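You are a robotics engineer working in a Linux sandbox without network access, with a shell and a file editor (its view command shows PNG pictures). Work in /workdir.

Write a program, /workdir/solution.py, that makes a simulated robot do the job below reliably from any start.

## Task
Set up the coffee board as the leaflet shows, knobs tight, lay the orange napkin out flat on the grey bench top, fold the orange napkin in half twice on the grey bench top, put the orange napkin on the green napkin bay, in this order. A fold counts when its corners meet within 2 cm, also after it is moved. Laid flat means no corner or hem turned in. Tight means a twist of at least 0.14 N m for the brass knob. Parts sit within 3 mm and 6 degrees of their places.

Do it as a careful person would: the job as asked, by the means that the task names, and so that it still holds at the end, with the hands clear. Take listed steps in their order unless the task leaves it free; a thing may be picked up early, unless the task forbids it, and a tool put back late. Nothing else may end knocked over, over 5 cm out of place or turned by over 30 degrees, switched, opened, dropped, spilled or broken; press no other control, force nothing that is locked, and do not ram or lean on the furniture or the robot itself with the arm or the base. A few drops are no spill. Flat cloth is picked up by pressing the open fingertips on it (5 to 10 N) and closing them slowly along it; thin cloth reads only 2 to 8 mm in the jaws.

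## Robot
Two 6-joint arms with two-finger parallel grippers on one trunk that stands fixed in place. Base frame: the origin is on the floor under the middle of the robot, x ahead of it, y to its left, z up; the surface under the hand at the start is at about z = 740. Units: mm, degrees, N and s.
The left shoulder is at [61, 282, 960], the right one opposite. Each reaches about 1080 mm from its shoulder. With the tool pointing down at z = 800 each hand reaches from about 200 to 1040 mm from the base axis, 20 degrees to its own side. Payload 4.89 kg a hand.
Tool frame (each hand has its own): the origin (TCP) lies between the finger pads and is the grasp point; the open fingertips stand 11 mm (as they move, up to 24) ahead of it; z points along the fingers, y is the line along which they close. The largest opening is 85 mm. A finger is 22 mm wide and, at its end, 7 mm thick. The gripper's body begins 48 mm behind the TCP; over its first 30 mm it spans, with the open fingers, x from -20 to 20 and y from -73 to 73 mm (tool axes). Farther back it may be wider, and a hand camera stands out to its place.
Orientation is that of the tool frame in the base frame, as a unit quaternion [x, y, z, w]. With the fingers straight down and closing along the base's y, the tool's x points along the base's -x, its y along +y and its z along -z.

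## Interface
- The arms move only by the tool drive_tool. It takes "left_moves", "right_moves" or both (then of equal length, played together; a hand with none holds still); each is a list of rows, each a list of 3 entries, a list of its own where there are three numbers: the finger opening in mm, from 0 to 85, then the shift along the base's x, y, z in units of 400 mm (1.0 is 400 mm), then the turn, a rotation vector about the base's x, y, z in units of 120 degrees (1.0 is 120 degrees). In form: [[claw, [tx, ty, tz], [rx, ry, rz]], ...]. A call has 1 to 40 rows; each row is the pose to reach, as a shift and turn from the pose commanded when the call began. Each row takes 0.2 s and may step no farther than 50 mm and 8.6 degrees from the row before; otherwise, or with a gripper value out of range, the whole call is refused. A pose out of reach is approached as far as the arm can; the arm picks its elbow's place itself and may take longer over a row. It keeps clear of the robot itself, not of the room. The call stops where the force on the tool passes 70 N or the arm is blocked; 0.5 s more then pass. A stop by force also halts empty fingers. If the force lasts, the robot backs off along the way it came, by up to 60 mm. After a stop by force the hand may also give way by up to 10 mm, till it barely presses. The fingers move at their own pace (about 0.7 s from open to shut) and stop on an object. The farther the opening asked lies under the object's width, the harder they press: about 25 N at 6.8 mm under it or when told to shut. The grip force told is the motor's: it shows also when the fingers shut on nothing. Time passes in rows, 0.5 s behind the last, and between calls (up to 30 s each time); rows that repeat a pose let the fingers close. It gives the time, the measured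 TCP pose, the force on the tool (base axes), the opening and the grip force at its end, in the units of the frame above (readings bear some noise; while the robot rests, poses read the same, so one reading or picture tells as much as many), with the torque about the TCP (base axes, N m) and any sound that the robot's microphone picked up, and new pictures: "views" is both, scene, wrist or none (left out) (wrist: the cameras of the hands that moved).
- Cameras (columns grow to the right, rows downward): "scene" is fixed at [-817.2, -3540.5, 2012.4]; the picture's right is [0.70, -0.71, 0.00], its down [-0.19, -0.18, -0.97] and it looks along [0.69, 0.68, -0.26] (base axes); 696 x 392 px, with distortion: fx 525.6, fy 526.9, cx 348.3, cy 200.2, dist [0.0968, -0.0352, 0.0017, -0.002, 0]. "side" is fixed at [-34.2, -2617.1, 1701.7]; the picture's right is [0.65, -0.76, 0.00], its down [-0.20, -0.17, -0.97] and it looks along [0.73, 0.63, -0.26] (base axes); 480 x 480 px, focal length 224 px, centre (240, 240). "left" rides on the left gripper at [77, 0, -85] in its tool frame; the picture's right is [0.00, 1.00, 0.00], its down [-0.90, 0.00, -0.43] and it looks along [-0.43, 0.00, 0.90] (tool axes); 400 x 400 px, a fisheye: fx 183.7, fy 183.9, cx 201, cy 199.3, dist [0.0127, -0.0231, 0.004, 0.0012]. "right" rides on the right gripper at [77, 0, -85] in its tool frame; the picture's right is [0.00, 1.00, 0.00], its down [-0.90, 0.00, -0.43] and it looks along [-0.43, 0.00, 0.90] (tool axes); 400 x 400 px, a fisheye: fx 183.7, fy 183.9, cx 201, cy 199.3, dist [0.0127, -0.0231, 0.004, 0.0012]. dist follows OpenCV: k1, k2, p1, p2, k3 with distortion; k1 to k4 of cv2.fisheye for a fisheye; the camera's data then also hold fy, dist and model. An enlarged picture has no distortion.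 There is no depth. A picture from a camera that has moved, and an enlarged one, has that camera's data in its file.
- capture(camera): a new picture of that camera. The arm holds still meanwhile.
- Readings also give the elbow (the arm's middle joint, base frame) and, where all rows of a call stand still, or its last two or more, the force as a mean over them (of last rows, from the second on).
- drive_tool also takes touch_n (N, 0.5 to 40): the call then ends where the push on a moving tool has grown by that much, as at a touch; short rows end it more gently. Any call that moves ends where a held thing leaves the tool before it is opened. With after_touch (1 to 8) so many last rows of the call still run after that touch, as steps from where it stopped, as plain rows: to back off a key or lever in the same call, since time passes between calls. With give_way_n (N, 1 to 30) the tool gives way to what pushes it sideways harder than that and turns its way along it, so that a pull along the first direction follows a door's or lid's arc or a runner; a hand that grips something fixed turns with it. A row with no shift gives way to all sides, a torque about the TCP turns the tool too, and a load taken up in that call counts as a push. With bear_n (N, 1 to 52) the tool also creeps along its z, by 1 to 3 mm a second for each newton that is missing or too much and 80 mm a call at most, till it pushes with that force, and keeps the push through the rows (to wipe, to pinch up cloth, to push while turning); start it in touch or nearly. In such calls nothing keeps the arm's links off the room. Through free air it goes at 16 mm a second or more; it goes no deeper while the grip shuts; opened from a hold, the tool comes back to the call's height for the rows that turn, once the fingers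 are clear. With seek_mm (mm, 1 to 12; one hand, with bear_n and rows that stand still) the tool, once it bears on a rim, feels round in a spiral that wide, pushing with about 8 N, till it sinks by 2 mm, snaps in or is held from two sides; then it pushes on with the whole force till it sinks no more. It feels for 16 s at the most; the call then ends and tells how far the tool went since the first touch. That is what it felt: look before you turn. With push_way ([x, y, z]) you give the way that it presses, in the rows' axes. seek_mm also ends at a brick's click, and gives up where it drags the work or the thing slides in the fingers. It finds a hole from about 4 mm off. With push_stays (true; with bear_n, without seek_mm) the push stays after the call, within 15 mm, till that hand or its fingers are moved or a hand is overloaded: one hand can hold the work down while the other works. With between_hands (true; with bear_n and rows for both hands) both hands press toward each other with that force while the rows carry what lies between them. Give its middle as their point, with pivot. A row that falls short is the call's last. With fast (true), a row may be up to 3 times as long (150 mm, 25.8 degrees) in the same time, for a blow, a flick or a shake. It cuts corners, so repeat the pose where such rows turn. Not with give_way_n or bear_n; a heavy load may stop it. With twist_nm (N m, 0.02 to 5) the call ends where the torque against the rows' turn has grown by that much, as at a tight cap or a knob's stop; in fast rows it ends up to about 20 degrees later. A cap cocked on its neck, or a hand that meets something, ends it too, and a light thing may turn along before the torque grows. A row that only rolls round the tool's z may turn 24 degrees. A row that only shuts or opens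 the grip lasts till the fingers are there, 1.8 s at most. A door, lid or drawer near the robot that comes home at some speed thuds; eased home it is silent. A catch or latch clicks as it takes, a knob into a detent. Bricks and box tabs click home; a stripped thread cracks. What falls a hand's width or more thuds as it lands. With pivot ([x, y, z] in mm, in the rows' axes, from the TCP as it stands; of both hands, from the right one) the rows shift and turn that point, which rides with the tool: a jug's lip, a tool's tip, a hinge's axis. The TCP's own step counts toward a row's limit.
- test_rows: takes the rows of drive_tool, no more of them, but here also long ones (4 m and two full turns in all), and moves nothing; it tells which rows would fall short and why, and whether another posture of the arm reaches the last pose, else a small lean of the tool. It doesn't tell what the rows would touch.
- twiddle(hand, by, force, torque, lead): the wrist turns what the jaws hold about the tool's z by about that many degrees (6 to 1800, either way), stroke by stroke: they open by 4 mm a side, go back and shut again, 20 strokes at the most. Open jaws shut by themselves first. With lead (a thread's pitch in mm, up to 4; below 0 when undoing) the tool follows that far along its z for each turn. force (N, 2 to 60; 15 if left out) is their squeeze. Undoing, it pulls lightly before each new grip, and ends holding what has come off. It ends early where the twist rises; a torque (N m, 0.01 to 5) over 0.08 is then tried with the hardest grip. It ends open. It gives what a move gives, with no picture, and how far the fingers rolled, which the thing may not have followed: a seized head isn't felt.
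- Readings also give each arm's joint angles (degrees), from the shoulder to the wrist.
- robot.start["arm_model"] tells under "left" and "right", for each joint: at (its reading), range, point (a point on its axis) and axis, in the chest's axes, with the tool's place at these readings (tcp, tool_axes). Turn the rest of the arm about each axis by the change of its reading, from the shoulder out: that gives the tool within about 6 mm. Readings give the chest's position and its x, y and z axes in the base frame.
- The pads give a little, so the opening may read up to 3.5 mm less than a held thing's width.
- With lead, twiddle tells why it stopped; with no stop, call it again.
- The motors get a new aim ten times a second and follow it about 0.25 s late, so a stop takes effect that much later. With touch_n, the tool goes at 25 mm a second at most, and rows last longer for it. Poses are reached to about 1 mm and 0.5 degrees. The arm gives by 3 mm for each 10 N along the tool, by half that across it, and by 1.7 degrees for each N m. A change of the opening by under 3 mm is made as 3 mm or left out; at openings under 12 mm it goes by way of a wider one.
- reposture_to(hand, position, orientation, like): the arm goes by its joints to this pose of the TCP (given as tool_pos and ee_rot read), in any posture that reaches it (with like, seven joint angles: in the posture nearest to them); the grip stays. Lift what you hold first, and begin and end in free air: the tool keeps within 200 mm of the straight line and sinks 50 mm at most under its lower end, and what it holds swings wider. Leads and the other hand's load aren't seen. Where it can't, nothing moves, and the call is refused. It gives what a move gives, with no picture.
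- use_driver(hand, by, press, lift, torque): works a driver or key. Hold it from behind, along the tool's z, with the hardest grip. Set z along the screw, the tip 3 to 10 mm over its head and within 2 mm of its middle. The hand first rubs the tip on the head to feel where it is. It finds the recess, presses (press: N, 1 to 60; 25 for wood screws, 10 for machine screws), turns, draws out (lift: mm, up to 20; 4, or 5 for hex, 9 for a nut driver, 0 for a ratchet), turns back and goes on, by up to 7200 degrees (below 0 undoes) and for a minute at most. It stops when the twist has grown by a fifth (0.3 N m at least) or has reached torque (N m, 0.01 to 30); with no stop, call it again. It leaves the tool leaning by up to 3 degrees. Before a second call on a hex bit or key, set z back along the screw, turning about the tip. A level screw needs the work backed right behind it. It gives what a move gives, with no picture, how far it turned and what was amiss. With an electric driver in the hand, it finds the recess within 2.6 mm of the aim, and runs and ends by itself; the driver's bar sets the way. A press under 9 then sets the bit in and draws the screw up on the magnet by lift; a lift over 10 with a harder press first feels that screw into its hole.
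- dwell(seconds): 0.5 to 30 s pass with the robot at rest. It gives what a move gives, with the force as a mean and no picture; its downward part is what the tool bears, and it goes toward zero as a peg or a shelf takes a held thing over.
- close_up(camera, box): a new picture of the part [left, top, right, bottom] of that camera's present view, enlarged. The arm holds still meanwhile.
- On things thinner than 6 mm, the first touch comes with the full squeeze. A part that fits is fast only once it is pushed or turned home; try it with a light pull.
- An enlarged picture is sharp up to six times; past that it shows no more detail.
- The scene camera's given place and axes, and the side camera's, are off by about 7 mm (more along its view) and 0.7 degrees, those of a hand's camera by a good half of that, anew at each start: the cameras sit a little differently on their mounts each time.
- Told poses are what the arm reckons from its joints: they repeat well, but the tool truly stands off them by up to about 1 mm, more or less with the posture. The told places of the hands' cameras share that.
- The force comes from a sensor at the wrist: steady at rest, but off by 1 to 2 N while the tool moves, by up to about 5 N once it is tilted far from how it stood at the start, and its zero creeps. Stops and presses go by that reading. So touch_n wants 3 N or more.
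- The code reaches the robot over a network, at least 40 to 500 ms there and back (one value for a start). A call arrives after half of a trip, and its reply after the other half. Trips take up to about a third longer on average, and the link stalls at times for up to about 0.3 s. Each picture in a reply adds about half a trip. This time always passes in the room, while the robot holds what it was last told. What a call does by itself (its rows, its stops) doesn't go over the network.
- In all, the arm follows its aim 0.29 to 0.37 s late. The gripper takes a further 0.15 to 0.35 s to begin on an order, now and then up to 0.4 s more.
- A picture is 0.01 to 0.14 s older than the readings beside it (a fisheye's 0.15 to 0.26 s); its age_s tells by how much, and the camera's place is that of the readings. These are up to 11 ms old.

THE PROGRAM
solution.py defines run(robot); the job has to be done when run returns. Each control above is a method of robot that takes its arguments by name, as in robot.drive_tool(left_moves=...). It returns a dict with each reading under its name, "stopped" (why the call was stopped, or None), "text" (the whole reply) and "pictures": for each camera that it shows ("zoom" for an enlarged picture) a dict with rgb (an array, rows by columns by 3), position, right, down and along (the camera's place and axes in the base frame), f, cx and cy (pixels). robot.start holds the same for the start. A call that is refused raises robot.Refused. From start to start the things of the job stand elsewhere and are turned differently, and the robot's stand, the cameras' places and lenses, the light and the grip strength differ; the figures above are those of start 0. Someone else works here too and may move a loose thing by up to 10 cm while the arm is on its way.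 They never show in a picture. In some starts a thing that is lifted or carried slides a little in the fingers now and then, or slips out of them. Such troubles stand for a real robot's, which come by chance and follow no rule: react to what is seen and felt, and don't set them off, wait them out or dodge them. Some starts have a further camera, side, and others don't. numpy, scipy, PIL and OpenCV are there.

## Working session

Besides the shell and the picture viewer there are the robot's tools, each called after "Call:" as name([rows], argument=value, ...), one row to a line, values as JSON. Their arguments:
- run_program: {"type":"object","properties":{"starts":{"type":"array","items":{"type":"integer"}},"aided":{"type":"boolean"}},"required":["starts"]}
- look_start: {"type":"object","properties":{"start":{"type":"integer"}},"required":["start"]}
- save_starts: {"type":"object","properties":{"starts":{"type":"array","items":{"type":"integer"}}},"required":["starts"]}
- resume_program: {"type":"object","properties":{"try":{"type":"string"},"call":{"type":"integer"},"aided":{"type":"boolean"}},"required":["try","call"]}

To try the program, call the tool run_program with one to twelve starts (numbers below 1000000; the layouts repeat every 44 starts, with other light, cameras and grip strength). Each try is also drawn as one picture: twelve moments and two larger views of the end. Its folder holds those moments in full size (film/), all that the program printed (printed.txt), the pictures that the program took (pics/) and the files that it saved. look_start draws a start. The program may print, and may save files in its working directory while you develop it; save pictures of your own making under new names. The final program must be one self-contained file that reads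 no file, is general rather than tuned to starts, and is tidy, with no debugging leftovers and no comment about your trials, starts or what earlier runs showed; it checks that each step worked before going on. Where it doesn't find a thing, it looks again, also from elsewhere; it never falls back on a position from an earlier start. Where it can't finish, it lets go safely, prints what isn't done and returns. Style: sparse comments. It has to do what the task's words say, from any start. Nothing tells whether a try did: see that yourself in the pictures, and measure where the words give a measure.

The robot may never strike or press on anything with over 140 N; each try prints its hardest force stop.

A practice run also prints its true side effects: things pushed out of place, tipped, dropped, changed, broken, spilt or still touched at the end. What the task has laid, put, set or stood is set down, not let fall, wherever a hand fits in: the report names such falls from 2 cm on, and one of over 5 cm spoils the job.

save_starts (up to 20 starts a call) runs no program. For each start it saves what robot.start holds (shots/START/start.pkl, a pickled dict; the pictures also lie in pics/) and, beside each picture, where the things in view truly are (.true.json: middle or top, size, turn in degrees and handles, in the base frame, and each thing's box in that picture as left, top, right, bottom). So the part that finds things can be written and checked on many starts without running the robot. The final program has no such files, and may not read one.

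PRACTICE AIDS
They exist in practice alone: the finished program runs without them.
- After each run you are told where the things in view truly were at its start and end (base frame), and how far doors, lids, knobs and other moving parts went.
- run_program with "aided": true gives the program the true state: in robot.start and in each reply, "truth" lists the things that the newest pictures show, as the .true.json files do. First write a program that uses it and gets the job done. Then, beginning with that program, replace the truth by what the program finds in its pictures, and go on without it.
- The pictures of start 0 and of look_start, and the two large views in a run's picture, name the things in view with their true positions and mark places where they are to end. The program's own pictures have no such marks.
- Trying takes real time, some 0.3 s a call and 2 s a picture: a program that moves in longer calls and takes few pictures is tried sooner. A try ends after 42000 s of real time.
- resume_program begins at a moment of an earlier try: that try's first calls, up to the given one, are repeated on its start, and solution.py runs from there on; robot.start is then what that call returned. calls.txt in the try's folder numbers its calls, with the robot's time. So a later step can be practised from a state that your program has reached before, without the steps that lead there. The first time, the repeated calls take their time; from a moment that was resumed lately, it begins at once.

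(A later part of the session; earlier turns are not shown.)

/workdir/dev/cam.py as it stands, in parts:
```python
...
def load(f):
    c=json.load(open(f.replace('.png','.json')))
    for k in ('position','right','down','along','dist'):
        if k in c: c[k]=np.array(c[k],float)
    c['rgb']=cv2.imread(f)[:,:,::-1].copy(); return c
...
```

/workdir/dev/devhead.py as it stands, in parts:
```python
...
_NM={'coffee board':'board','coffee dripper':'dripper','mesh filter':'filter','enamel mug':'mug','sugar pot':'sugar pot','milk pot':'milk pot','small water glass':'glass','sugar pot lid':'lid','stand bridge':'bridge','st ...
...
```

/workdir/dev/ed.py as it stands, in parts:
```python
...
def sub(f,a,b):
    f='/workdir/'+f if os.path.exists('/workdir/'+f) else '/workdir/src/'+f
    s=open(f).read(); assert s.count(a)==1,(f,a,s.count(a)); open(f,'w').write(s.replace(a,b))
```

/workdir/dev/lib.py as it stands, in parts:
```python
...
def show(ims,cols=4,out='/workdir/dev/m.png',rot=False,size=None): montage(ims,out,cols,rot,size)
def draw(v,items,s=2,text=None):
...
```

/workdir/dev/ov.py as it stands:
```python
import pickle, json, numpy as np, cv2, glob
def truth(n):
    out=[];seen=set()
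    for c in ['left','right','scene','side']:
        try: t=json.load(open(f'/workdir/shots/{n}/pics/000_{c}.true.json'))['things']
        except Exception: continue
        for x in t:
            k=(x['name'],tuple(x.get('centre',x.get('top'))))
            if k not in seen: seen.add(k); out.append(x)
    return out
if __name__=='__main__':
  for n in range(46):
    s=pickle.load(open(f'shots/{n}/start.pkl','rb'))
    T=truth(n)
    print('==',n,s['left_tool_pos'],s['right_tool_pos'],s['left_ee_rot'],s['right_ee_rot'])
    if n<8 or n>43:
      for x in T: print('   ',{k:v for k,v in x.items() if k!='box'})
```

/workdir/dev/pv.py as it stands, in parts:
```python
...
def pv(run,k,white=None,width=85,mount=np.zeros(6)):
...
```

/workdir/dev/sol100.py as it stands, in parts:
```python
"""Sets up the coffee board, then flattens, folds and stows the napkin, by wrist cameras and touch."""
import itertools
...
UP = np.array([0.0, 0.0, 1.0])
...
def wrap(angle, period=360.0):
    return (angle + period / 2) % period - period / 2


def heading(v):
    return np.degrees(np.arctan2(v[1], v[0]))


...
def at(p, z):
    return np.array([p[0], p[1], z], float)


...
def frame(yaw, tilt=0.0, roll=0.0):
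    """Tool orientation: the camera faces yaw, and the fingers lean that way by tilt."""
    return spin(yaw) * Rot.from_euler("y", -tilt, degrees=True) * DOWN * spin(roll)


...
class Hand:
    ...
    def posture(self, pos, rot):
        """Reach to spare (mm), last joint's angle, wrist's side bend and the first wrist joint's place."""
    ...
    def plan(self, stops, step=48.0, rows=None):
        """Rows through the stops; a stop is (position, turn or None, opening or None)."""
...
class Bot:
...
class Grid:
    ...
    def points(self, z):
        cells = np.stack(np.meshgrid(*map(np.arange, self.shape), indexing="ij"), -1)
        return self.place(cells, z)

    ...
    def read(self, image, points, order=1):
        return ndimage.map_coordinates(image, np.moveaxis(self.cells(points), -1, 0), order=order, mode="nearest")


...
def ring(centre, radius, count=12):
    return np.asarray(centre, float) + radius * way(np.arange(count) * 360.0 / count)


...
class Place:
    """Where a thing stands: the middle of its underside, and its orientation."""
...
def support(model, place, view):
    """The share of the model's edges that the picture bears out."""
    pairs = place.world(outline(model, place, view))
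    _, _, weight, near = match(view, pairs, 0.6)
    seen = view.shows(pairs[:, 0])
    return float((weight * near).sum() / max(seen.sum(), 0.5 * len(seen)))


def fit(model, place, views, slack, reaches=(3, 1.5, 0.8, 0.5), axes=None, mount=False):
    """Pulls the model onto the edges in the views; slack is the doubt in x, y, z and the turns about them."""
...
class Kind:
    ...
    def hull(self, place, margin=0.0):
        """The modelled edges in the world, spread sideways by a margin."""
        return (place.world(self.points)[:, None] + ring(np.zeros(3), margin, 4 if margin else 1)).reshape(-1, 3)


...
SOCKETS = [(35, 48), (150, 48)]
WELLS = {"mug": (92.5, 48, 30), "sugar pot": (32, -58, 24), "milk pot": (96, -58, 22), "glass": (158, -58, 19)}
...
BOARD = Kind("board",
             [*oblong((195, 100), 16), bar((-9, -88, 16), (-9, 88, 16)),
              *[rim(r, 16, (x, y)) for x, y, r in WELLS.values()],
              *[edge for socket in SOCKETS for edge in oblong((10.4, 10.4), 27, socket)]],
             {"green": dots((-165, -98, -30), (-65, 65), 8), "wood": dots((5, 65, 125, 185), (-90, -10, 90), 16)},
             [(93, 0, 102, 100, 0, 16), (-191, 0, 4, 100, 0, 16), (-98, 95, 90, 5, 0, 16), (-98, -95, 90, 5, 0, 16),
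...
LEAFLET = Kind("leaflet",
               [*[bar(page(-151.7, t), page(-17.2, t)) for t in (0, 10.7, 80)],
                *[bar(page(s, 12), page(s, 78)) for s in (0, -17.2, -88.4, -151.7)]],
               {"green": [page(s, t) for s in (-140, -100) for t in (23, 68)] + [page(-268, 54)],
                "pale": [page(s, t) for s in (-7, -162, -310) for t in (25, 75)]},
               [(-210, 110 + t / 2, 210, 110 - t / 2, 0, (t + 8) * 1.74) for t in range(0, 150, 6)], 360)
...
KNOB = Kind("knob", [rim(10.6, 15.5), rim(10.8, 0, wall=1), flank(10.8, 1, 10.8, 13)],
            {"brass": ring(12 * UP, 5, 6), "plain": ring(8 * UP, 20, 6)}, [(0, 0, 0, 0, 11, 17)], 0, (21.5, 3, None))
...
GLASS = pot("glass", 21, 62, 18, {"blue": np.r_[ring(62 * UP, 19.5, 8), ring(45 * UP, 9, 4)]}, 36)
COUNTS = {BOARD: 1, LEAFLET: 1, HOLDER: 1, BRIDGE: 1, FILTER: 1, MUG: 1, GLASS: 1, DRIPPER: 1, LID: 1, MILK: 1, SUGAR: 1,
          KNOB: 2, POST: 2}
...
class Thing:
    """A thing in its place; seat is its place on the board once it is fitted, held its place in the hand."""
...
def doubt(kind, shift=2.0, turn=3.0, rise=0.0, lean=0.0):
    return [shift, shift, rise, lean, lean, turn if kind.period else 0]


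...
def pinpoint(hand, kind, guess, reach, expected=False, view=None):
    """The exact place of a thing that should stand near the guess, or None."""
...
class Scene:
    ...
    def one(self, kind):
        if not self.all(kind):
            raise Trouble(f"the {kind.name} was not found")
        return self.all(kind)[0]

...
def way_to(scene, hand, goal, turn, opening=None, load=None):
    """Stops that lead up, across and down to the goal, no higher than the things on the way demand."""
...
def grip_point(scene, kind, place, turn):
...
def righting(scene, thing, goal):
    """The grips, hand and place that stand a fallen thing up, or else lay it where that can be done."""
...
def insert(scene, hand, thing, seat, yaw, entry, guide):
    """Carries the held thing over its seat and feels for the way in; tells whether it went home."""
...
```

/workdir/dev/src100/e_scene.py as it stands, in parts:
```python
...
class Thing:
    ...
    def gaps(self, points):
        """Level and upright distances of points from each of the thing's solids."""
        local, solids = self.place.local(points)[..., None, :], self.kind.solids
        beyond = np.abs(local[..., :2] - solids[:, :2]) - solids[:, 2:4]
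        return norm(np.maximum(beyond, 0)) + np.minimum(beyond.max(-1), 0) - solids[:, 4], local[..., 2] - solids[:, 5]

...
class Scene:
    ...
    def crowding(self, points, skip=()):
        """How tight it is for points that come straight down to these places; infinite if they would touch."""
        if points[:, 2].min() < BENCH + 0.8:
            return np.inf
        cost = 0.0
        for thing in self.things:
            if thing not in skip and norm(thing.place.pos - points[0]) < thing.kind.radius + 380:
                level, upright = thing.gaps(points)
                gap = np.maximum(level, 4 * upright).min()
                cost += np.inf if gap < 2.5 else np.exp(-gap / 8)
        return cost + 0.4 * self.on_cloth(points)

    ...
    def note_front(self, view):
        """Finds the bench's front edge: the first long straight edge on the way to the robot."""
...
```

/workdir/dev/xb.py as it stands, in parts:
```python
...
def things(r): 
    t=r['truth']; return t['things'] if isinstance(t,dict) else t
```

View /workdir/runs/100_start190/film/10_883s.png

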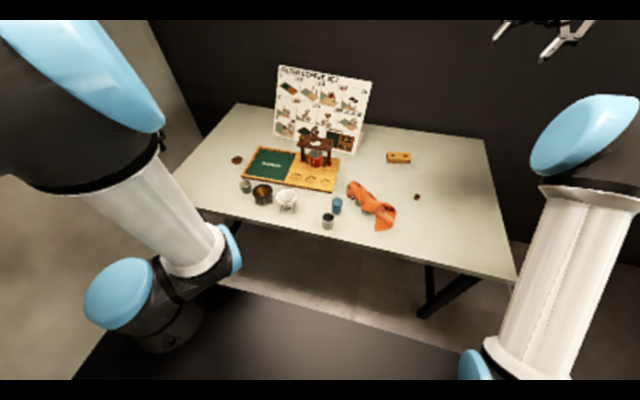

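```bash
cd /workdir; cat dev/u4.py; sed -n 255,275p runs/100_start190/calls.txt; tail -8 runs/100_start190/calls.txt; grep -n "def truth" -A14 dev/ov.py
```

```text
__name__='x'
exec(open('/workdir/dev/u2.py').read())
exec(open('/workdir/dev/k7.py').read().split('\nif __name__')[0].split("exec(open('/workdir/dev/lib.py').read())")[-1]) if 0 else None
class R: pass
for d,kind,w,fs in sorted(cases(),key=lambda c:c[1].name):
    c=np.array(w.extra[0]['centre'])+[5,-4,0]; t=time.time()
    log=lambda *a:None
    s,p=any_pose(kind.fallen,fs,c)
    r=R(); r.start=pickle.load(open(f'/workdir/shots/{d}/start.pkl','rb')); sc=scene_of(w); sc.bot=Bot(r); sc.fronts=[471 if d in('36','37') else 421]
    th=Thing(kind.fallen,p); sc.things.append(th); t1=time.time()
    try: a,b,h,rest=righting(sc,th,sc.one(BOARD).place); o=(h.name,np.round(a),np.round(b),rest.pos.round(),round(rest.lean))
    except Lost: o='LOST'
    print(d,kind.name,c.round(),round(s,2),round(p.lean),round(heading(p.axis)),*o,round(t1-t,1),round(time.time()-t1,1))
255 647.5 s drive_tool
256 649.5 s drive_tool
257 650.4 s drive_tool
258 657.9 s drive_tool
259 659.7 s drive_tool
260 660.6 s drive_tool
261 667.9 s drive_tool
262 669.7 s drive_tool
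263 670.6 s drive_tool
264 678.4 s drive_tool
265 680.1 s drive_tool
266 681.0 s drive_tool
267 688.8 s drive_tool
268 690.8 s drive_tool
269 691.7 s drive_tool
270 699.1 s drive_tool
271 700.9 s drive_tool
272 701.8 s drive_tool
273 708.9 s drive_tool
274 710.8 s drive_tool
275 711.8 s drive_tool
337 925.7 s drive_tool
338 926.6 s drive_tool
339 934.3 s drive_tool
340 935.4 s drive_tool
341 936.6 s drive_tool
342 937.7 s drive_tool
343 938.9 s drive_tool
344 944.2 s drive_tool
2:def truth(n):
3-    out=[];seen=set()
4-    for c in ['left','right','scene','side']:
5-        try: t=json.load(open(f'/workdir/shots/{n}/pics/000_{c}.true.json'))['things']
6-        except Exception: continue
7-        for x in t:
8-            k=(x['name'],tuple(x.get('centre',x.get('top'))))
9-            if k not in seen: seen.add(k); out.append(x)
10-    return out
11-if __name__=='__main__':
12-  for n in range(46):
13-    s=pickle.load(open(f'shots/{n}/start.pkl','rb'))
14-    T=truth(n)
15-    print('==',n,s['left_tool_pos'],s['right_tool_pos'],s['left_ee_rot'],s['right_ee_rot'])
16-    if n<8 or n>43:
```

```bash
cd /workdir; grep -n "def scene_of" -A16 dev/*.py | grep -v sol | head -30; grep -n "def resting" -A10 src/*.py; grep -n "KNOB" src/[b-d]*.py; cat > dev/r190.py <<'E'
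exec(open('/workdir/dev/pv.py').read())
exec(open('/workdir/dev/devhead.py').read().split('_NM=')[1].split('\n')[0].join(['_NM=','']))
class R: pass
r=R(); r.start=pickle.load(open('/workdir/shots/14/start.pkl','rb')); b=Bot(r); sc=Scene(b); sc.fronts=[421]
K={k.name:k for k in COUNTS}
for x in truth(14):
    if x['name'] in _NM and 'centre' in x and x['name'] not in ('brass knob','stand post','stand bridge','enamel mug'):
        k=K[_NM[x['name']]]; y=x['yaw']
        if k in (BOARD,LEAFLET): y=-90+wrap(y+90,90)
        sc.things.append(Thing(k,Place(at(x['centre'],740),y))); print(k.name,x['centre'],y)
goal=sc.one(BOARD).place*Place(at(SOCKETS[1],134.4))
for ax in ((180,0,0),(175,0,0),(0,172,0)):
    th=Thing(KNOB.fallen,Place(np.array([680,-201,740+KNOB.height]),Rot.from_rotvec(ax,degrees=True))); sc.things.append(th)
    a,p,h,rest=righting(sc,th,goal); print(ax,h.name,np.round(a),np.round(p),rest.pos,rest.lean)
    pos=grip_point(sc,th.kind,th.place,a)+(th.kind.height-th.kind.depth+32)*UP
    b.now['right_tool_pos']=[746,-175,860]; h.turn=np.array([-158.,0,0]); b.now['right_ee_rot']=frame(*h.turn).as_quat()
    st=way_to(sc,h,pos,a,85); print(st)
    for row in h.plan(st)[::3]: print(row[1].round(), np.round(h.posture(row[1],row[2])[:3]))
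    sc.things.pop()
E
python3 dev/r190.py
```

```text
dev/reach.py:4:def scene_of(n):
dev/reach.py-5-    r=FR(); r.start=pickle.load(open(f'shots/{n}/start.pkl','rb')); sc=Scene(Bot(r)); T=truth(n); TT=trues(T); nm={t['name']:t for t in T}
dev/reach.py-6-    sc.things=[Thing(k,p) for k,ps in TT.items() for p in ps]; b=TT[BOARD][0]
dev/reach.py-7-    p,y=LL[n]; l=b.local(p); lf=Place(p,y) if 115<l[1]<220 and 180<l[0]<420 and abs(y-b.yaw)<15 else b*Place((260,150,0))
dev/reach.py-8-    sc.things.append(Thing(LEAFLET,lf)); sc.fronts=[nm['grey bench top']['top'][0]-355]
dev/reach.py-9-    C=np.array(nm['orange napkin'].get('corners',nm['orange napkin']['own_corners'])); sc.cloth=np.array([np.dot(w,C) for w in np.random.dirichlet([.7]*4,80)])
dev/reach.py-10-    return sc
dev/reach.py-11-if __name__=='__main__':
dev/reach.py-12-  for n in map(int,sys.argv[1:]):
dev/reach.py-13-    sc=scene_of(n); b=sc.one(BOARD).place; out=[]
dev/reach.py-14-    if sc.missing(): out.append('unseen '+str([k.name for k in sc.missing()]))
dev/reach.py-15-    steps=[(t,at(s,8)) for t,s in zip(sorted(sc.all(POST),key=lambda p:-p.place.pos[1]),SOCKETS)]+[(t,at(WELLS['mug'],8)) for t in sc.all(MUG)]+[(t,at(WELLS['mug'],118)) for t in sc.all(BRIDGE)]+[(t,at(s,134)) for t,s in zip(sc.all(KNOB),SOCKETS)]+[(t,at(WELLS['mug'],z)) for k,z in ((DRIPPER,116),(FILTER,136)) for t in sc.all(k)]+[(t,at(WELLS[k.name],8)) for k in (SUGAR,MILK,GLASS) for t in sc.all(k)]+[(t,at(WELLS['sugar pot'],42)) for t in sc.all(LID)]
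dev/reach.py-16-    for t,s in steps:
dev/reach.py-17-        g=b*Place(s)
dev/reach.py-18-        try:
dev/reach.py-19-            a,p,h,rest=route(sc,t,g)
dev/reach.py-20-            if a[1]: out.append(f'{t.kind.name} tilt {a[1]}')
--
dev/t36.py:4:def scene_of(n):
dev/t36.py-5-    for f in sorted(glob.glob('runs/*/log.txt'))[::-1]:
dev/t36.py-6-        if int(f.split('start')[1].split('/')[0])%44!=n%44: continue
dev/t36.py-7-        L=[l for l in open(f) if l.startswith('STATE')]
dev/t36.py-8-        if L: break
dev/t36.py-9-    else: return None
dev/t36.py-10-    st=ast.literal_eval(L[0][6:])
dev/t36.py-11-    r=R(); r.start=pickle.load(open(f'shots/{n%44}/start.pkl','rb')); b=Bot(r); sc=Scene(b); K={k.name:k for k in COUNTS}
dev/t36.py-12-    sc.things=[Thing(K[k],Place(p,y)) for k,p,y in st['things'] if k in('board','leaflet','post','mug')]; sc.fronts=st['fronts']; return sc
dev/t36.py-13-if __name__=='__main__':
dev/t36.py-14-  END=Kind('bridge',BRIDGE.edges,{},[(-45.2,0,70,34,0,10)],360,(49.6,1.5,(90,)))
dev/t36.py-15-  for n in range(44):
src/d_things.py:116:def resting(kind, lean):
src/d_things.py-117-    """The leaning thing's place with its middle over the origin; the bridge leans sideways, or lengthwise for a lean below 0."""
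src/d_things.py-118-    tipped = Place(np.zeros(3), Rot.from_euler("x" if kind.upright is BRIDGE and lean > 0 else "y", lean, degrees=True))
src/d_things.py-119-    return Place(-at(kind.middle(tipped), tipped.world(kind.points)[:, 2].min() * (lean != 0)), tipped.rot)
src/d_things.py-120-
src/d_things.py-121-
src/d_things.py-122-class Chart:
src/d_things.py-123-    """One picture laid out on the bench's level, for sweeping a model over it."""
src/d_things.py-124-
src/d_things.py-125-    def __init__(self, view, grid, seen=None):
src/d_things.py-126-        self.view, self.grid = view, grid
src/d_things.py:67:KNOB = Kind("knob", [rim(10.6, 15.5), rim(10.8, 0, wall=1), flank(10.8, 1, 10.8, 13)],
src/d_things.py:85:          KNOB: 2, POST: 2}
src/d_things.py:97:falls(KNOB, (0, 86, 180), "gleam", [(10.8, 0.1), (10.8, 15.9)], (3.3, 0))
board [711.0, 326.0, 753.0] -88.0
dripper [510.0, 279.0, 771.0] -92.0
filter [525.0, 381.0, 762.0] -90.0
sugar pot [548.0, 466.0, 760.0] -83.0
milk pot [464.0, 108.0, 767.0] -75.0
glass [535.0, 92.0, 771.0] -33.0
lid [694.0, 578.0, 752.0] -44.0
(180, 0, 0) right [  0. -47.] [90. 47.] [ 671.   -208.48  750.77] 86.0
[(array([ 713.04, -186.76, 1285.04]),), (array([ 627.84, -223.83, 1285.04]), array([  0., -47.,   0.]), 85), (array([ 694.01, -201.  ,  809.36]),), (None,), (None,)]
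[ 742. -176.  907.] [177. 167.   0.]
[ 731. -180. 1049.] [132. 167.   0.]
[ 720. -184. 1191.] [ 62. 167.   0.]
[ 709. -189. 1285.] [ 19. 158.   1.]
[ 696. -194. 1285.] [ 52. 132.   7.]
[ 683. -200. 1285.] [ 65. 105.  16.]
[ 670. -205. 1285.] [51. 77. 23.]
[ 658. -211. 1285.] [14. 49. 24.]
[ 645. -216. 1285.] [-31.  25.  18.]
[ 632. -222. 1285.] [-66.   8.   8.]
[ 640. -220. 1199.] [-32.   3.   4.]
[ 658. -213. 1069.] [16.  4.  4.]
[ 676. -207.  939.] [44.  4.  4.]
[ 694. -201.  809.] [51.  4.  4.]
(175, 0, 0) right [-90. -42.] [90. 47.] [ 671.   -208.48  750.77] 86.0
[(array([ 722.45, -183.4 , 1272.06]),), (array([ 680.  , -214.82, 1272.06]), array([-90., -42.,   0.]), 85), (array([ 680.  , -214.82,  810.19]),), (None,), (None,)]
[ 743. -176.  906.] [176. 167.   0.]
[ 736. -179. 1043.] [131. 167.   0.]
[ 728. -182. 1180.] [ 63. 167.   0.]
[ 718. -187. 1272.] [ 29. 159.   1.]
[ 705. -196. 1272.] [ 86. 136.  12.]
[ 693. -205. 1272.] [115. 110.  28.]
[ 680. -215. 1272.] [101.  79.  41.]
[ 680. -215. 1133.] [191.  79.  41.]
[ 680. -215.  995.] [261.  79.  41.]
[ 680. -215.  856.] [285.  79.  41.]
[ 680. -215.  810.] [279.  79.  41.]
(0, 172, 0) right [  0. -39.] [90. 47.] [ 671.   -208.48  750.77] 86.0
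[(array([ 746.  , -175.  , 1154.71]),), (array([ 646.39, -217.31, 1154.71]), array([  0., -39.,   0.]), 85), (array([ 693.66, -201.  ,  810.59]),), (None,), (None,)]
[ 746. -175.  902.] [174. 167.   0.]
[ 746. -175. 1028.] [127. 167.   0.]
[ 746. -175. 1155.] [ 62. 167.   0.]
[ 731. -181. 1155.] [ 99. 142.   4.]
[ 716. -188. 1155.] [122. 116.  11.]
[ 701. -194. 1155.] [122.  88.  18.]
[ 686. -200. 1155.] [98. 61. 21.]
[ 671. -207. 1155.] [61. 36. 18.]
[ 656. -213. 1155.] [24. 15. 11.]
[ 652. -215. 1112.] [25.  4.  3.]
[ 670. -209.  983.] [64.  4.  4.]
[ 688. -203.  854.] [82.  5.  4.]
[ 694. -201.  811.] [83.  5.  4.]
```

```bash
cd /workdir; for r in 190 196; do ls runs/100_start$r/pics/*.png | sed 's/.*pics.//;s/.png//' | head -62 | tr '\n' ' '; echo; done; ls -ld --time-style=full-iso runs/100_start*/printed.txt | cut -c40-; sed -n 1,115p src/d_things.py
```

```text
000_left 000_right 000_scene 000_side 005_left 006_zoom 007_zoom 009_zoom 012_zoom 014_zoom 018_zoom 021_zoom 024_zoom 027_left 028_zoom 029_zoom 030_zoom 031_zoom 032_zoom 033_zoom 034_zoom 035_zoom 038_left 042_zoom 044_zoom 047_zoom 051_zoom 054_zoom 056_right 057_zoom 058_zoom 059_zoom 060_zoom 061_zoom 064_right 069_zoom 077_zoom 078_zoom 099_zoom 100_zoom 104_zoom 111_zoom 112_zoom 128_zoom 129_zoom 133_zoom 140_zoom 141_zoom 151_zoom 152_zoom 155_zoom 161_zoom 162_zoom 173_zoom 174_zoom 177_zoom 184_zoom 185_right 194_zoom 201_zoom 202_zoom 203_zoom 
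000_left 000_right 000_scene 000_side 005_left 006_zoom 007_zoom 009_zoom 012_zoom 014_zoom 018_zoom 021_zoom 024_zoom 027_left 028_zoom 029_zoom 030_zoom 031_zoom 032_zoom 033_zoom 034_zoom 035_zoom 036_zoom 037_zoom 038_zoom 040_zoom 042_left 043_zoom 044_zoom 046_zoom 047_zoom 051_zoom 053_zoom 056_zoom 060_zoom 063_zoom 067_zoom 071_right 072_zoom 073_zoom 074_zoom 076_zoom 077_zoom 078_zoom 080_right 084_left 085_zoom 089_right 093_left 097_right 101_left 102_zoom 106_right 107_zoom 108_zoom 111_right 114_left 116_zoom 117_zoom 119_zoom 127_zoom 128_zoom 
 03:47:04.111526542 +0000 runs/100_start187/printed.txt
 03:47:34.968028063 +0000 runs/100_start188/printed.txt
 03:47:34.164733161 +0000 runs/100_start189/printed.txt
 04:06:03.533243831 +0000 runs/100_start190/printed.txt
 03:47:04.351236738 +0000 runs/100_start191/printed.txt
 03:47:03.538044996 +0000 runs/100_start192/printed.txt
 03:47:03.001990178 +0000 runs/100_start193/printed.txt
 03:47:33.794491203 +0000 runs/100_start194/printed.txt
 03:47:31.625203191 +0000 runs/100_start195/printed.txt
 04:27:30.417290865 +0000 runs/100_start196/printed.txt
 03:47:04.485720110 +0000 runs/100_start197/printed.txt
 03:47:31.444935513 +0000 runs/100_start198/printed.txt
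# ---------------------------------------------------------------- the things

class Kind:
    """A kind of thing: its edges, coloured spots, solids (x, y, half x, half y, rounding, top) and grip."""

    def __init__(self, name, edges, spots, solids, period=0, grip=None):
        self.name, self.edges, self.period = name, edges, period
        self.upright, self.fallen, self.leans, self.marks = self, self, (0,), []
        self.spots = {tone: np.array(points, float) for tone, points in spots.items()}
        self.solids = np.array(solids, float)
        (self.width, self.depth, self.sides), self.aside = grip or (None, None, None), np.zeros(3)
        self.height = self.solids[:, 5].max()
        self.radius = (norm(np.abs(self.solids[:, :2]) + self.solids[:, 2:4]) + self.solids[:, 4]).max()
        self.points = np.concatenate([edge(400 * (way(a) + UP))[::3, 0] for edge in edges for a in (40, 160, 280)])
        half = self.solids[0, 2:4]
        self.discs = (dots(np.linspace(-1, 1, 3) * (half[0] - half[1]), (0,), 0), half[1] * 2 ** 0.5) if half.any() \
            else ([(0, 0, 0)], self.radius)
        corners = way(np.arange(22.5, 360, 45))[:, :2]
        self.shell = np.array([at(solid[:2] + np.sign(c) * solid[2:4] + 1.08 * solid[4] * c, z)
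                               for solid in self.solids for c in corners for z in (0, solid[5])])

    def middle(self, place):
        return place.world(self.height / 2 * UP)

    def hull(self, place, margin=0.0):
        """The modelled edges in the world, spread sideways by a margin."""
        return (place.world(self.points)[:, None] + ring(np.zeros(3), margin, 4 if margin else 1)).reshape(-1, 3)


def pot(name, outer, height, foot, spots, depth):
    edges = [rim(outer, height), rim(outer - 3, height), flank(foot, 2, outer, height - 2), rim(foot, 0, wall=1)]
    return Kind(name, edges, spots, [(0, 0, 0, 0, outer, height)], grip=(2 * outer, depth, None))


def page(s, t):
    """A point of the leaning leaflet, from its lower right corner."""
    return np.array([s, t * np.sin(np.radians(30)), 0.8 + t * np.cos(np.radians(30))])


SOCKETS = [(35, 48), (150, 48)]
WELLS = {"mug": (92.5, 48, 30), "sugar pot": (32, -58, 24), "milk pot": (96, -58, 22), "glass": (158, -58, 19)}
BAY = np.array([-98.0, 0.0, 8.0])

BOARD = Kind("board",
             [*oblong((195, 100), 16), bar((-9, -88, 16), (-9, 88, 16)),
              *[rim(r, 16, (x, y)) for x, y, r in WELLS.values()],
              *[edge for socket in SOCKETS for edge in oblong((10.4, 10.4), 27, socket)]],
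             {"green": dots((-165, -98, -30), (-65, 65), 8), "wood": dots((5, 65, 125, 185), (-90, -10, 90), 16)},
             [(93, 0, 102, 100, 0, 16), (-191, 0, 4, 100, 0, 16), (-98, 95, 90, 5, 0, 16), (-98, -95, 90, 5, 0, 16),
              (-98, 0, 90, 90, 0, 8), *[(x, y, 10.4, 10.4, 0, 27) for x, y in SOCKETS]], 360)
LEAFLET = Kind("leaflet",
               [*[bar(page(-151.7, t), page(-17.2, t)) for t in (0, 10.7, 80)],
                *[bar(page(s, 12), page(s, 78)) for s in (0, -17.2, -88.4, -151.7)]],
               {"green": [page(s, t) for s in (-140, -100) for t in (23, 68)] + [page(-268, 54)],
                "pale": [page(s, t) for s in (-7, -162, -310) for t in (25, 75)]},
               [(-210, 110 + t / 2, 210, 110 - t / 2, 0, (t + 8) * 1.74) for t in range(0, 150, 6)], 360)
HOLDER = Kind("post holder", oblong((50, 25), 24, foot=0),
              {"wood": dots((-43, 0, 43), (-18, 18), 24), "plain": dots((-66, 66), (0,), 24) + [(0, 38, 24), (0, -38, 0)]},
              [(0, 0, 50, 25, 0, 24)], 180, (50, 6, (0,)))
STUD = [flank(2.9, 121, 2.9, 128), rim(2, 130)]
POST = Kind("post", [*oblong((7, 7), 110, foot=0), flank(2.9, 113, 2.9, 127), rim(2, 130)],
            {"dark": [(0, 0, z) for z in (30, 45, 60, 75, 90, 105)], "brass": [(0, 0, z) for z in (114, 120, 126)]},
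            [(0, 0, 7, 7, 0, 110), (0, 0, 0, 0, 3, 130)], 90, (14, 78, (0, 90)))
BRIDGE = Kind("bridge", [*oblong((70, 34), 10), rim(23.2, 10), rim(3.8, 10, (57.5, 0)), rim(3.8, 10, (-57.5, 0))],
              {"brown": dots((-62, -35, 35, 62), (-24, 24), 10), "plain": dots((-8, 8), (0,), 5)},
              [(0, 0, 70, 34, 0, 10)], 180, (68, 1.5, (0,)))
KNOB = Kind("knob", [rim(10.6, 15.5), rim(10.8, 0, wall=1), flank(10.8, 1, 10.8, 13)],
            {"brass": ring(12 * UP, 5, 6), "plain": ring(8 * UP, 20, 6)}, [(0, 0, 0, 0, 11, 17)], 0, (21.5, 3, None))
HANDLE = [np.array(p, float) for p in ((0, -31, 51), (0, -42, 50), (0, -45.7, 44), (0, -45.7, 23))]
MUG = Kind("mug", [rim(29, 60), rim(26, 60), flank(29, 2, 29, 58), rim(29, 0, wall=1),
                   tube(*HANDLE[:2], 2.8), tube(*HANDLE[2:], 2.8)],
           {"red": np.r_[ring(60 * UP, 27.5, 8), dots((0,), (-34, -37, -40, -43, -45), 50)], "plain": ring(60 * UP, 12, 4)},
           [(0, 0, 0, 0, 29, 60), (0, -38, 0, 9, 3, 52)], 360, (58, 38, (35, 45, 60, 90, 120, 135, 145)))
DRIPPER = Kind("dripper", [rim(37, 62), rim(34, 62), flank(24.5, 34, 35.4, 60), rim(29, 11.5, wall=1)],
               {"pale": np.r_[ring(62 * UP, 35.5, 8), ring(62 * UP, 20, 4)]}, [(0, 0, 0, 0, 37, 62)], 0, (73.5, 48, None))
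FILTER = Kind("filter", [rim(38, 44.8), rim(27.4, 44.8), rim(38, 42, wall=1)],
              {"black": ring(45 * UP, 33, 8), "brass": ring(45 * UP, 17, 6)}, [(0, 0, 0, 0, 38, 45)], 0, (76, 36, None))
LID = Kind("lid", [rim(23.9, 10.2), rim(23.9, 6.6, wall=1), flank(7, 12, 7, 22)],
           {"brown": np.r_[ring(10 * UP, 17, 8), [(0, 0, 15)]], "plain": ring(8 * UP, 34, 6)},
           [(0, 0, 0, 0, 24, 11), (0, 0, 0, 0, 7, 24)], 0, (14, 13, None))
SUGAR = pot("sugar pot", 23, 40, 23, {"dim": ring(40 * UP, 12, 6), "plain": ring(40 * UP, 21.5, 8)}, 14)
MILK = pot("milk pot", 21, 55, 21, {"black": ring(55 * UP, 14, 8), "plain": ring(55 * UP, 19.5, 8)}, 28)
GLASS = pot("glass", 21, 62, 18, {"blue": np.r_[ring(62 * UP, 19.5, 8), ring(45 * UP, 9, 4)]}, 36)
COUNTS = {BOARD: 1, LEAFLET: 1, HOLDER: 1, BRIDGE: 1, FILTER: 1, MUG: 1, GLASS: 1, DRIPPER: 1, LID: 1, MILK: 1, SUGAR: 1,
          KNOB: 2, POST: 2}


def falls(kind, leans, tone, profile, mark):
    """Gives the kind its leans at rest and its look from any side; mark is the circle that tells its ends apart."""
    radii, heights = np.array(profile, float).T
    spots = [ring(z * UP, 0.8 * np.interp(z, heights, radii), 6) for z in kind.height * np.array([0.1, 0.45, 0.8])]
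    kind.fallen = Kind(kind.name, [lathe(profile, mark)], {tone: np.concatenate(spots)},
                       [(0, 0, 0, 0, kind.radius, kind.height)], grip=(kind.width, kind.depth + 3, None))
    kind.fallen.upright, kind.leans, kind.marks = kind, leans, [mouth(*mark)]


falls(KNOB, (0, 86, 180), "gleam", [(10.8, 0.1), (10.8, 15.9)], (3.3, 0))
falls(MUG, (0, 90, 64), "red", [(28.8, 0.2), (28.8, 59.9)], (26.3, 60))
falls(SUGAR, (0, 90, 62), "grey", [(23, 0.5), (23, 39.9)], (19.8, 40))
falls(MILK, (0, 90, 68), "grey", [(21, 0.7), (21, 54.8)], (17.8, 55))
falls(GLASS, (0, 87, 68), "blue", [(17.8, 0.5), (21, 61.8)], (18, 62))
falls(FILTER, (0, 56, 38), "brass", [(10, 0), (28.5, 42), (38, 42), (38, 44.8)], (27.4, 44.8))
falls(DRIPPER, (0, 81, 60, 22), "grey", [(22, 0), (22, 11.5), (29, 11.5), (29, 16), (19, 16), (37, 62)], (34, 62))
POST.fallen = Kind("post", POST.edges, {"dark": [(0, y, z) for y in (-3, 3) for z in range(10, 110, 18)],
                                        "light": [(0, y, z) for y in (-14, 14) for z in (15, 55, 95)]}, POST.solids, 90)
POST.fallen.upright, POST.leans = POST, (0, 90, 78)
POST.marks = [flank(2.9, 113, 2.9, 127), *[bar((-7, -6, z), (-7, 6, z), way(180)) for z in (0, 110)],
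              *[bar((7, -6, z), (7, 6, z), way(0)) for z in (0, 110)]]
BRIDGE.fallen = Kind("bridge", BRIDGE.edges, {"dark": BRIDGE.spots["brown"]}, BRIDGE.solids, 180, (68, 1.5, (0,)))
BRIDGE.fallen.upright, BRIDGE.leans = BRIDGE, (0, 20, 40, 58, -18, -36)
# Where its long sides cannot be got at, the bridge is held between its big hole and one end.
BRIDGE_END = Kind("bridge", BRIDGE.edges, BRIDGE.fallen.spots, BRIDGE.solids, 360, (49.6, 1.5, (90,)))
BRIDGE_END.upright, BRIDGE_END.aside = BRIDGE, np.array([45.2, 0, 0])
```

```bash
cd /workdir; python3 - <<'E'
import sys; sys.path.insert(0,'dev')
from ed import sub
sub('src/e_scene.py','''                level, upright = thing.gaps(points)
                need = max(need,''','''                level, upright = thing.gaps(points)
                if thing.place.lean > 12:
                    upright = points[..., 2:] - thing.kind.hull(thing.place)[:, 2].max()
                need = max(need,''')
E
python3 dev/r190.py | tail -32
cat > dev/st19.py <<'E'
exec(open('/workdir/dev/pv.py').read())
n=int(sys.argv[1]); run=f'100_start{n}'; T=truth(n%44)
B=[x for x in T if x['name']=='coffee board'][0]
hands=[]; sc=Scene(None)
for name,ks,wide in {190:(('left',(9,12,14,18,21,24),27),('right',(42,44,47,51,54),56)),196:(('left',(9,12,14,18,21,24),27),('right',(51,53,56,60,63,67),71))}[n]:
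    vs=[pv(run,k) for k in ks]; h=vs[0].hand; h.mount=np.zeros(6)
    for v in vs: v.hand=h
    y=-90+wrap(B['yaw']+90,90)
    place=fit(BOARD.edges,Place(at(B['centre'],740),y),vs,[8,8,0,0,0,2],(9,7,5,4,3,2,1.2,.8,.5),mount=True)
    print(name,h.mount,place.pos,place.yaw,[round(support(BOARD.edges,place,v),2) for v in vs]); m=h.mount.copy()
    w=pv(run,wide,mount=m); hands.append((m.round(3).tolist(),w.hand.white.tolist()))
    sc.note_front(w)
print(sc.fronts)
th=[('board',place.pos.round(2).tolist(),float(place.yaw))]
open(f'/workdir/dev/state{n}.py','w').write('STATE='+repr(dict(things=th,fronts=[float(sc.front)],hands=hands))+'\n')
E
python3 dev/st19.py 190; python3 dev/st19.py 196; ls runs/100_start196/pics/*.png | sed 's/.*pics.//;s/.png//' | awk -F_ '$1>395 && $1<480' | tr '\n' ' '; ls shots | tr '\n' ' '
```

```text
filter [525.0, 381.0, 762.0] -90.0
sugar pot [548.0, 466.0, 760.0] -83.0
milk pot [464.0, 108.0, 767.0] -75.0
glass [535.0, 92.0, 771.0] -33.0
lid [694.0, 578.0, 752.0] -44.0
(180, 0, 0) right [  0. -47.] [90. 47.] [ 671.   -208.48  750.77] 86.0
[(array([ 746., -175.,  860.]),), (array([ 694.01, -201.  ,  830.41]), array([  0., -47.,   0.]), 85), (array([ 694.01, -201.  ,  809.36]),), (None,), (None,)]
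[ 746. -175.  860.] [185. 167.   0.]
[ 738. -179.  856.] [223. 142.   4.]
[ 730. -183.  851.] [244. 115.  13.]
[ 723. -187.  847.] [236.  88.  21.]
[ 715. -191.  842.] [198.  60.  25.]
[ 707. -194.  838.] [138.  34.  22.]
[ 699. -198.  833.] [79. 14. 13.]
[ 694. -201.  809.] [51.  4.  4.]
(175, 0, 0) right [-90. -42.] [90. 47.] [ 671.   -208.48  750.77] 86.0
[(array([ 746., -175.,  860.]),), (array([ 680.  , -214.82,  830.38]), array([-90., -42.,   0.]), 85), (array([ 680.  , -214.82,  810.19]),), (None,), (None,)]
[ 746. -175.  860.] [185. 167.   0.]
[ 726. -187.  851.] [261. 144.   7.]
[ 706. -199.  842.] [277. 119.  22.]
[ 687. -211.  833.] [271.  90.  38.]
[ 680. -215.  810.] [279.  79.  41.]
(0, 172, 0) right [  0. -39.] [90. 47.] [ 671.   -208.48  750.77] 86.0
[(array([ 746., -175.,  860.]),), (array([ 693.66, -201.  ,  830.31]), array([  0., -39.,   0.]), 85), (array([ 693.66, -201.  ,  810.59]),), (None,), (None,)]
[ 746. -175.  860.] [185. 167.   0.]
[ 738. -179.  856.] [218. 142.   4.]
[ 730. -183.  851.] [237. 116.  11.]
[ 722. -187.  847.] [233.  89.  18.]
[ 715. -191.  842.] [203.  62.  21.]
[ 707. -194.  838.] [156.  37.  19.]
[ 699. -198.  833.] [106.  16.  11.]
[ 694. -201.  811.] [83.  5.  4.]
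left [ 0.19 -1.61 -0.24  0.15  0.1   0.21] [710.06 326.43 740.  ] -88.0923162652153 [0.96, 0.96, 0.99, 0.98, 0.95, 0.96]
right [ 4.95  1.65  1.09 -0.07  0.05  0.14] [710.52 325.99 740.  ] -88.18598092063355 [0.96, 0.96, 0.97, 0.94, 0.96]
[np.float64(421.0), np.float64(421.0)]
left [ 1.17 -0.14  0.04 -0.32  0.05 -0.01] [749.18 391.01 740.  ] -89.95780283111372 [0.94, 0.93, 0.97, 0.96, 0.96, 0.93]
right [-1.31  1.22  5.13 -0.14 -0.14 -0.27] [749.49 391.06 740.  ] -90.01181722511521 [0.96, 0.94, 0.94, 0.96, 0.95, 0.93]
[np.float64(471.0), np.float64(472.0)]
396_zoom 405_zoom 406_zoom 408_zoom 410_zoom 412_zoom 414_left 415_left 416_zoom 419_zoom 421_zoom 424_zoom 426_zoom 428_left 429_left 430_zoom 432_zoom 434_zoom 437_zoom 440_zoom 442_left 443_left 444_zoom 446_zoom 448_zoom 451_zoom 453_zoom 455_left 456_left 457_zoom 459_zoom 461_zoom 465_zoom 468_zoom 470_left 471_left 472_zoom 474_zoom 476_zoom 479_zoom 0 1 10 11 12 13 14 15 16 17 176 18 19 2 20 21 22 23 24 25 26 27 28 29 3 30 31 32 33 34 35 36 37 38 39 4 40 41 42 43 44 45 5 6 7 8 9 
```

Call:
save_starts(starts=[190,196])

```text
shots/190: start.pkl, pics/000_scene.true.json, pics/000_right.true.json, pics/000_left.true.json, pics/000_side.true.json
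shots/196: start.pkl, pics/000_scene.true.json, pics/000_right.true.json, pics/000_left.true.json, pics/000_side.true.json
```

```bash
cd /workdir; cat > dev/r196.py <<'E'
exec(open('/workdir/dev/pv.py').read()); exec(open('/workdir/dev/state196.py').read())
m,w=map(np.array,STATE['hands'][0]); B=Place(*STATE['things'][0][1:]); goal=B*Place(at(WELLS['glass'],8)); print(goal.pos)
ims=[]
for k in (395,405,406,408,410,412,426,440,453,468):
    try: v=pv('100_start196',k,w,mount=m)
    except Exception: continue
    print(k,v.eye.round())
    p=pinpoint(v.hand,GLASS,goal,8,True,v)
    ps=[fit(GLASS.edges,Place(goal.pos+2*UP,Rot.from_rotvec(6*a,degrees=True)),[v],doubt(GLASS,rise=.5,lean=3),(2,1.2,.7,.5)) for a in ring(np.zeros(3),1,6)]
    q=max(ps,key=lambda p:support(GLASS.edges,p,v)); print('   lean',q.pos-goal.pos,q.lean,heading(q.axis),support(GLASS.edges,q,v))
    ims.append(draw(v,[(GLASS.edges,q)],1,str(k)))
show(ims,5,size=320)
E
python3 dev/r196.py
```

```text
[691.46 233.07 748.  ]
395 [652. 166. 931.]
   check glass [695.93 238.23 748.  ] -90.0 0.3482706743971746 0.28990243827678946
   lean [-0.56 -1.69  2.07] 4.21314945513417 -75.91494283520507 0.3037200743152249
405 [653. 168. 951.]
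   check glass [695.77 234.35 748.  ] -90.0 0.4426155925667199 0.13404170608663335
   lean [-0.1  -0.7   1.86] 5.433250604866612 38.42505534613646 0.7518230354698905
406 [653. 168. 951.]
   check glass [696.43 236.78 748.  ] -90.0 0.5128916270697295 0.36130972409853984
   lean [-0.7  -1.76  1.92] 6.688624663555865 41.1099438503981 0.7612791409457687
408 [750. 183. 965.]
   check glass [695.49 236.08 748.  ] -90.0 0.4152355755076689 0.4850260117465779
   lean [-0.78 -1.94  1.87] 6.835136880977507 41.62557370421822 0.9167874746949133
410 [620. 260. 963.]
   check glass [695.8  235.18 748.  ] -90.0 0.5580359131750399 0.4110945854054644
   lean [-1.42 -2.06  2.01] 6.838868837804028 41.12766582074177 0.8638942746350365
412 [652. 166. 949.]
   check glass [695.98 236.36 748.  ] -90.0 0.5249148180885036 0.35603392745509566
   lean [-1.01 -1.94  1.63] 6.718996187131556 41.31918855516972 0.757761822999829
426 [655. 168. 951.]
   check glass [696.53 236.52 748.  ] -90.0 0.48621563319742245 0.34649647361233554
   lean [-0.8  -2.12  1.85] 6.761741385745328 41.46966422349043 0.765149638600593
440 [643. 175. 950.]
   check glass [696.33 236.59 748.  ] -90.0 0.5071638900868214 0.299976192964218
   lean [-1.08 -2.15  2.  ] 6.7923921436716235 41.37229483695584 0.7409258856289629
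453 [650. 170. 951.]
   check glass [696.25 236.2  748.  ] -90.0 0.5318318944777886 0.37678729229374985
   lean [-0.77 -2.02  1.52] 6.486050736040969 40.835439358612426 0.7763086401897928
468 [642. 177. 950.]
   check glass [696.35 236.58 748.  ] -90.0 0.5076070075487569 0.2913392616717769
   lean [-1.05 -2.04  1.78] 6.781638648020955 41.40151274506309 0.7535333006921476
```

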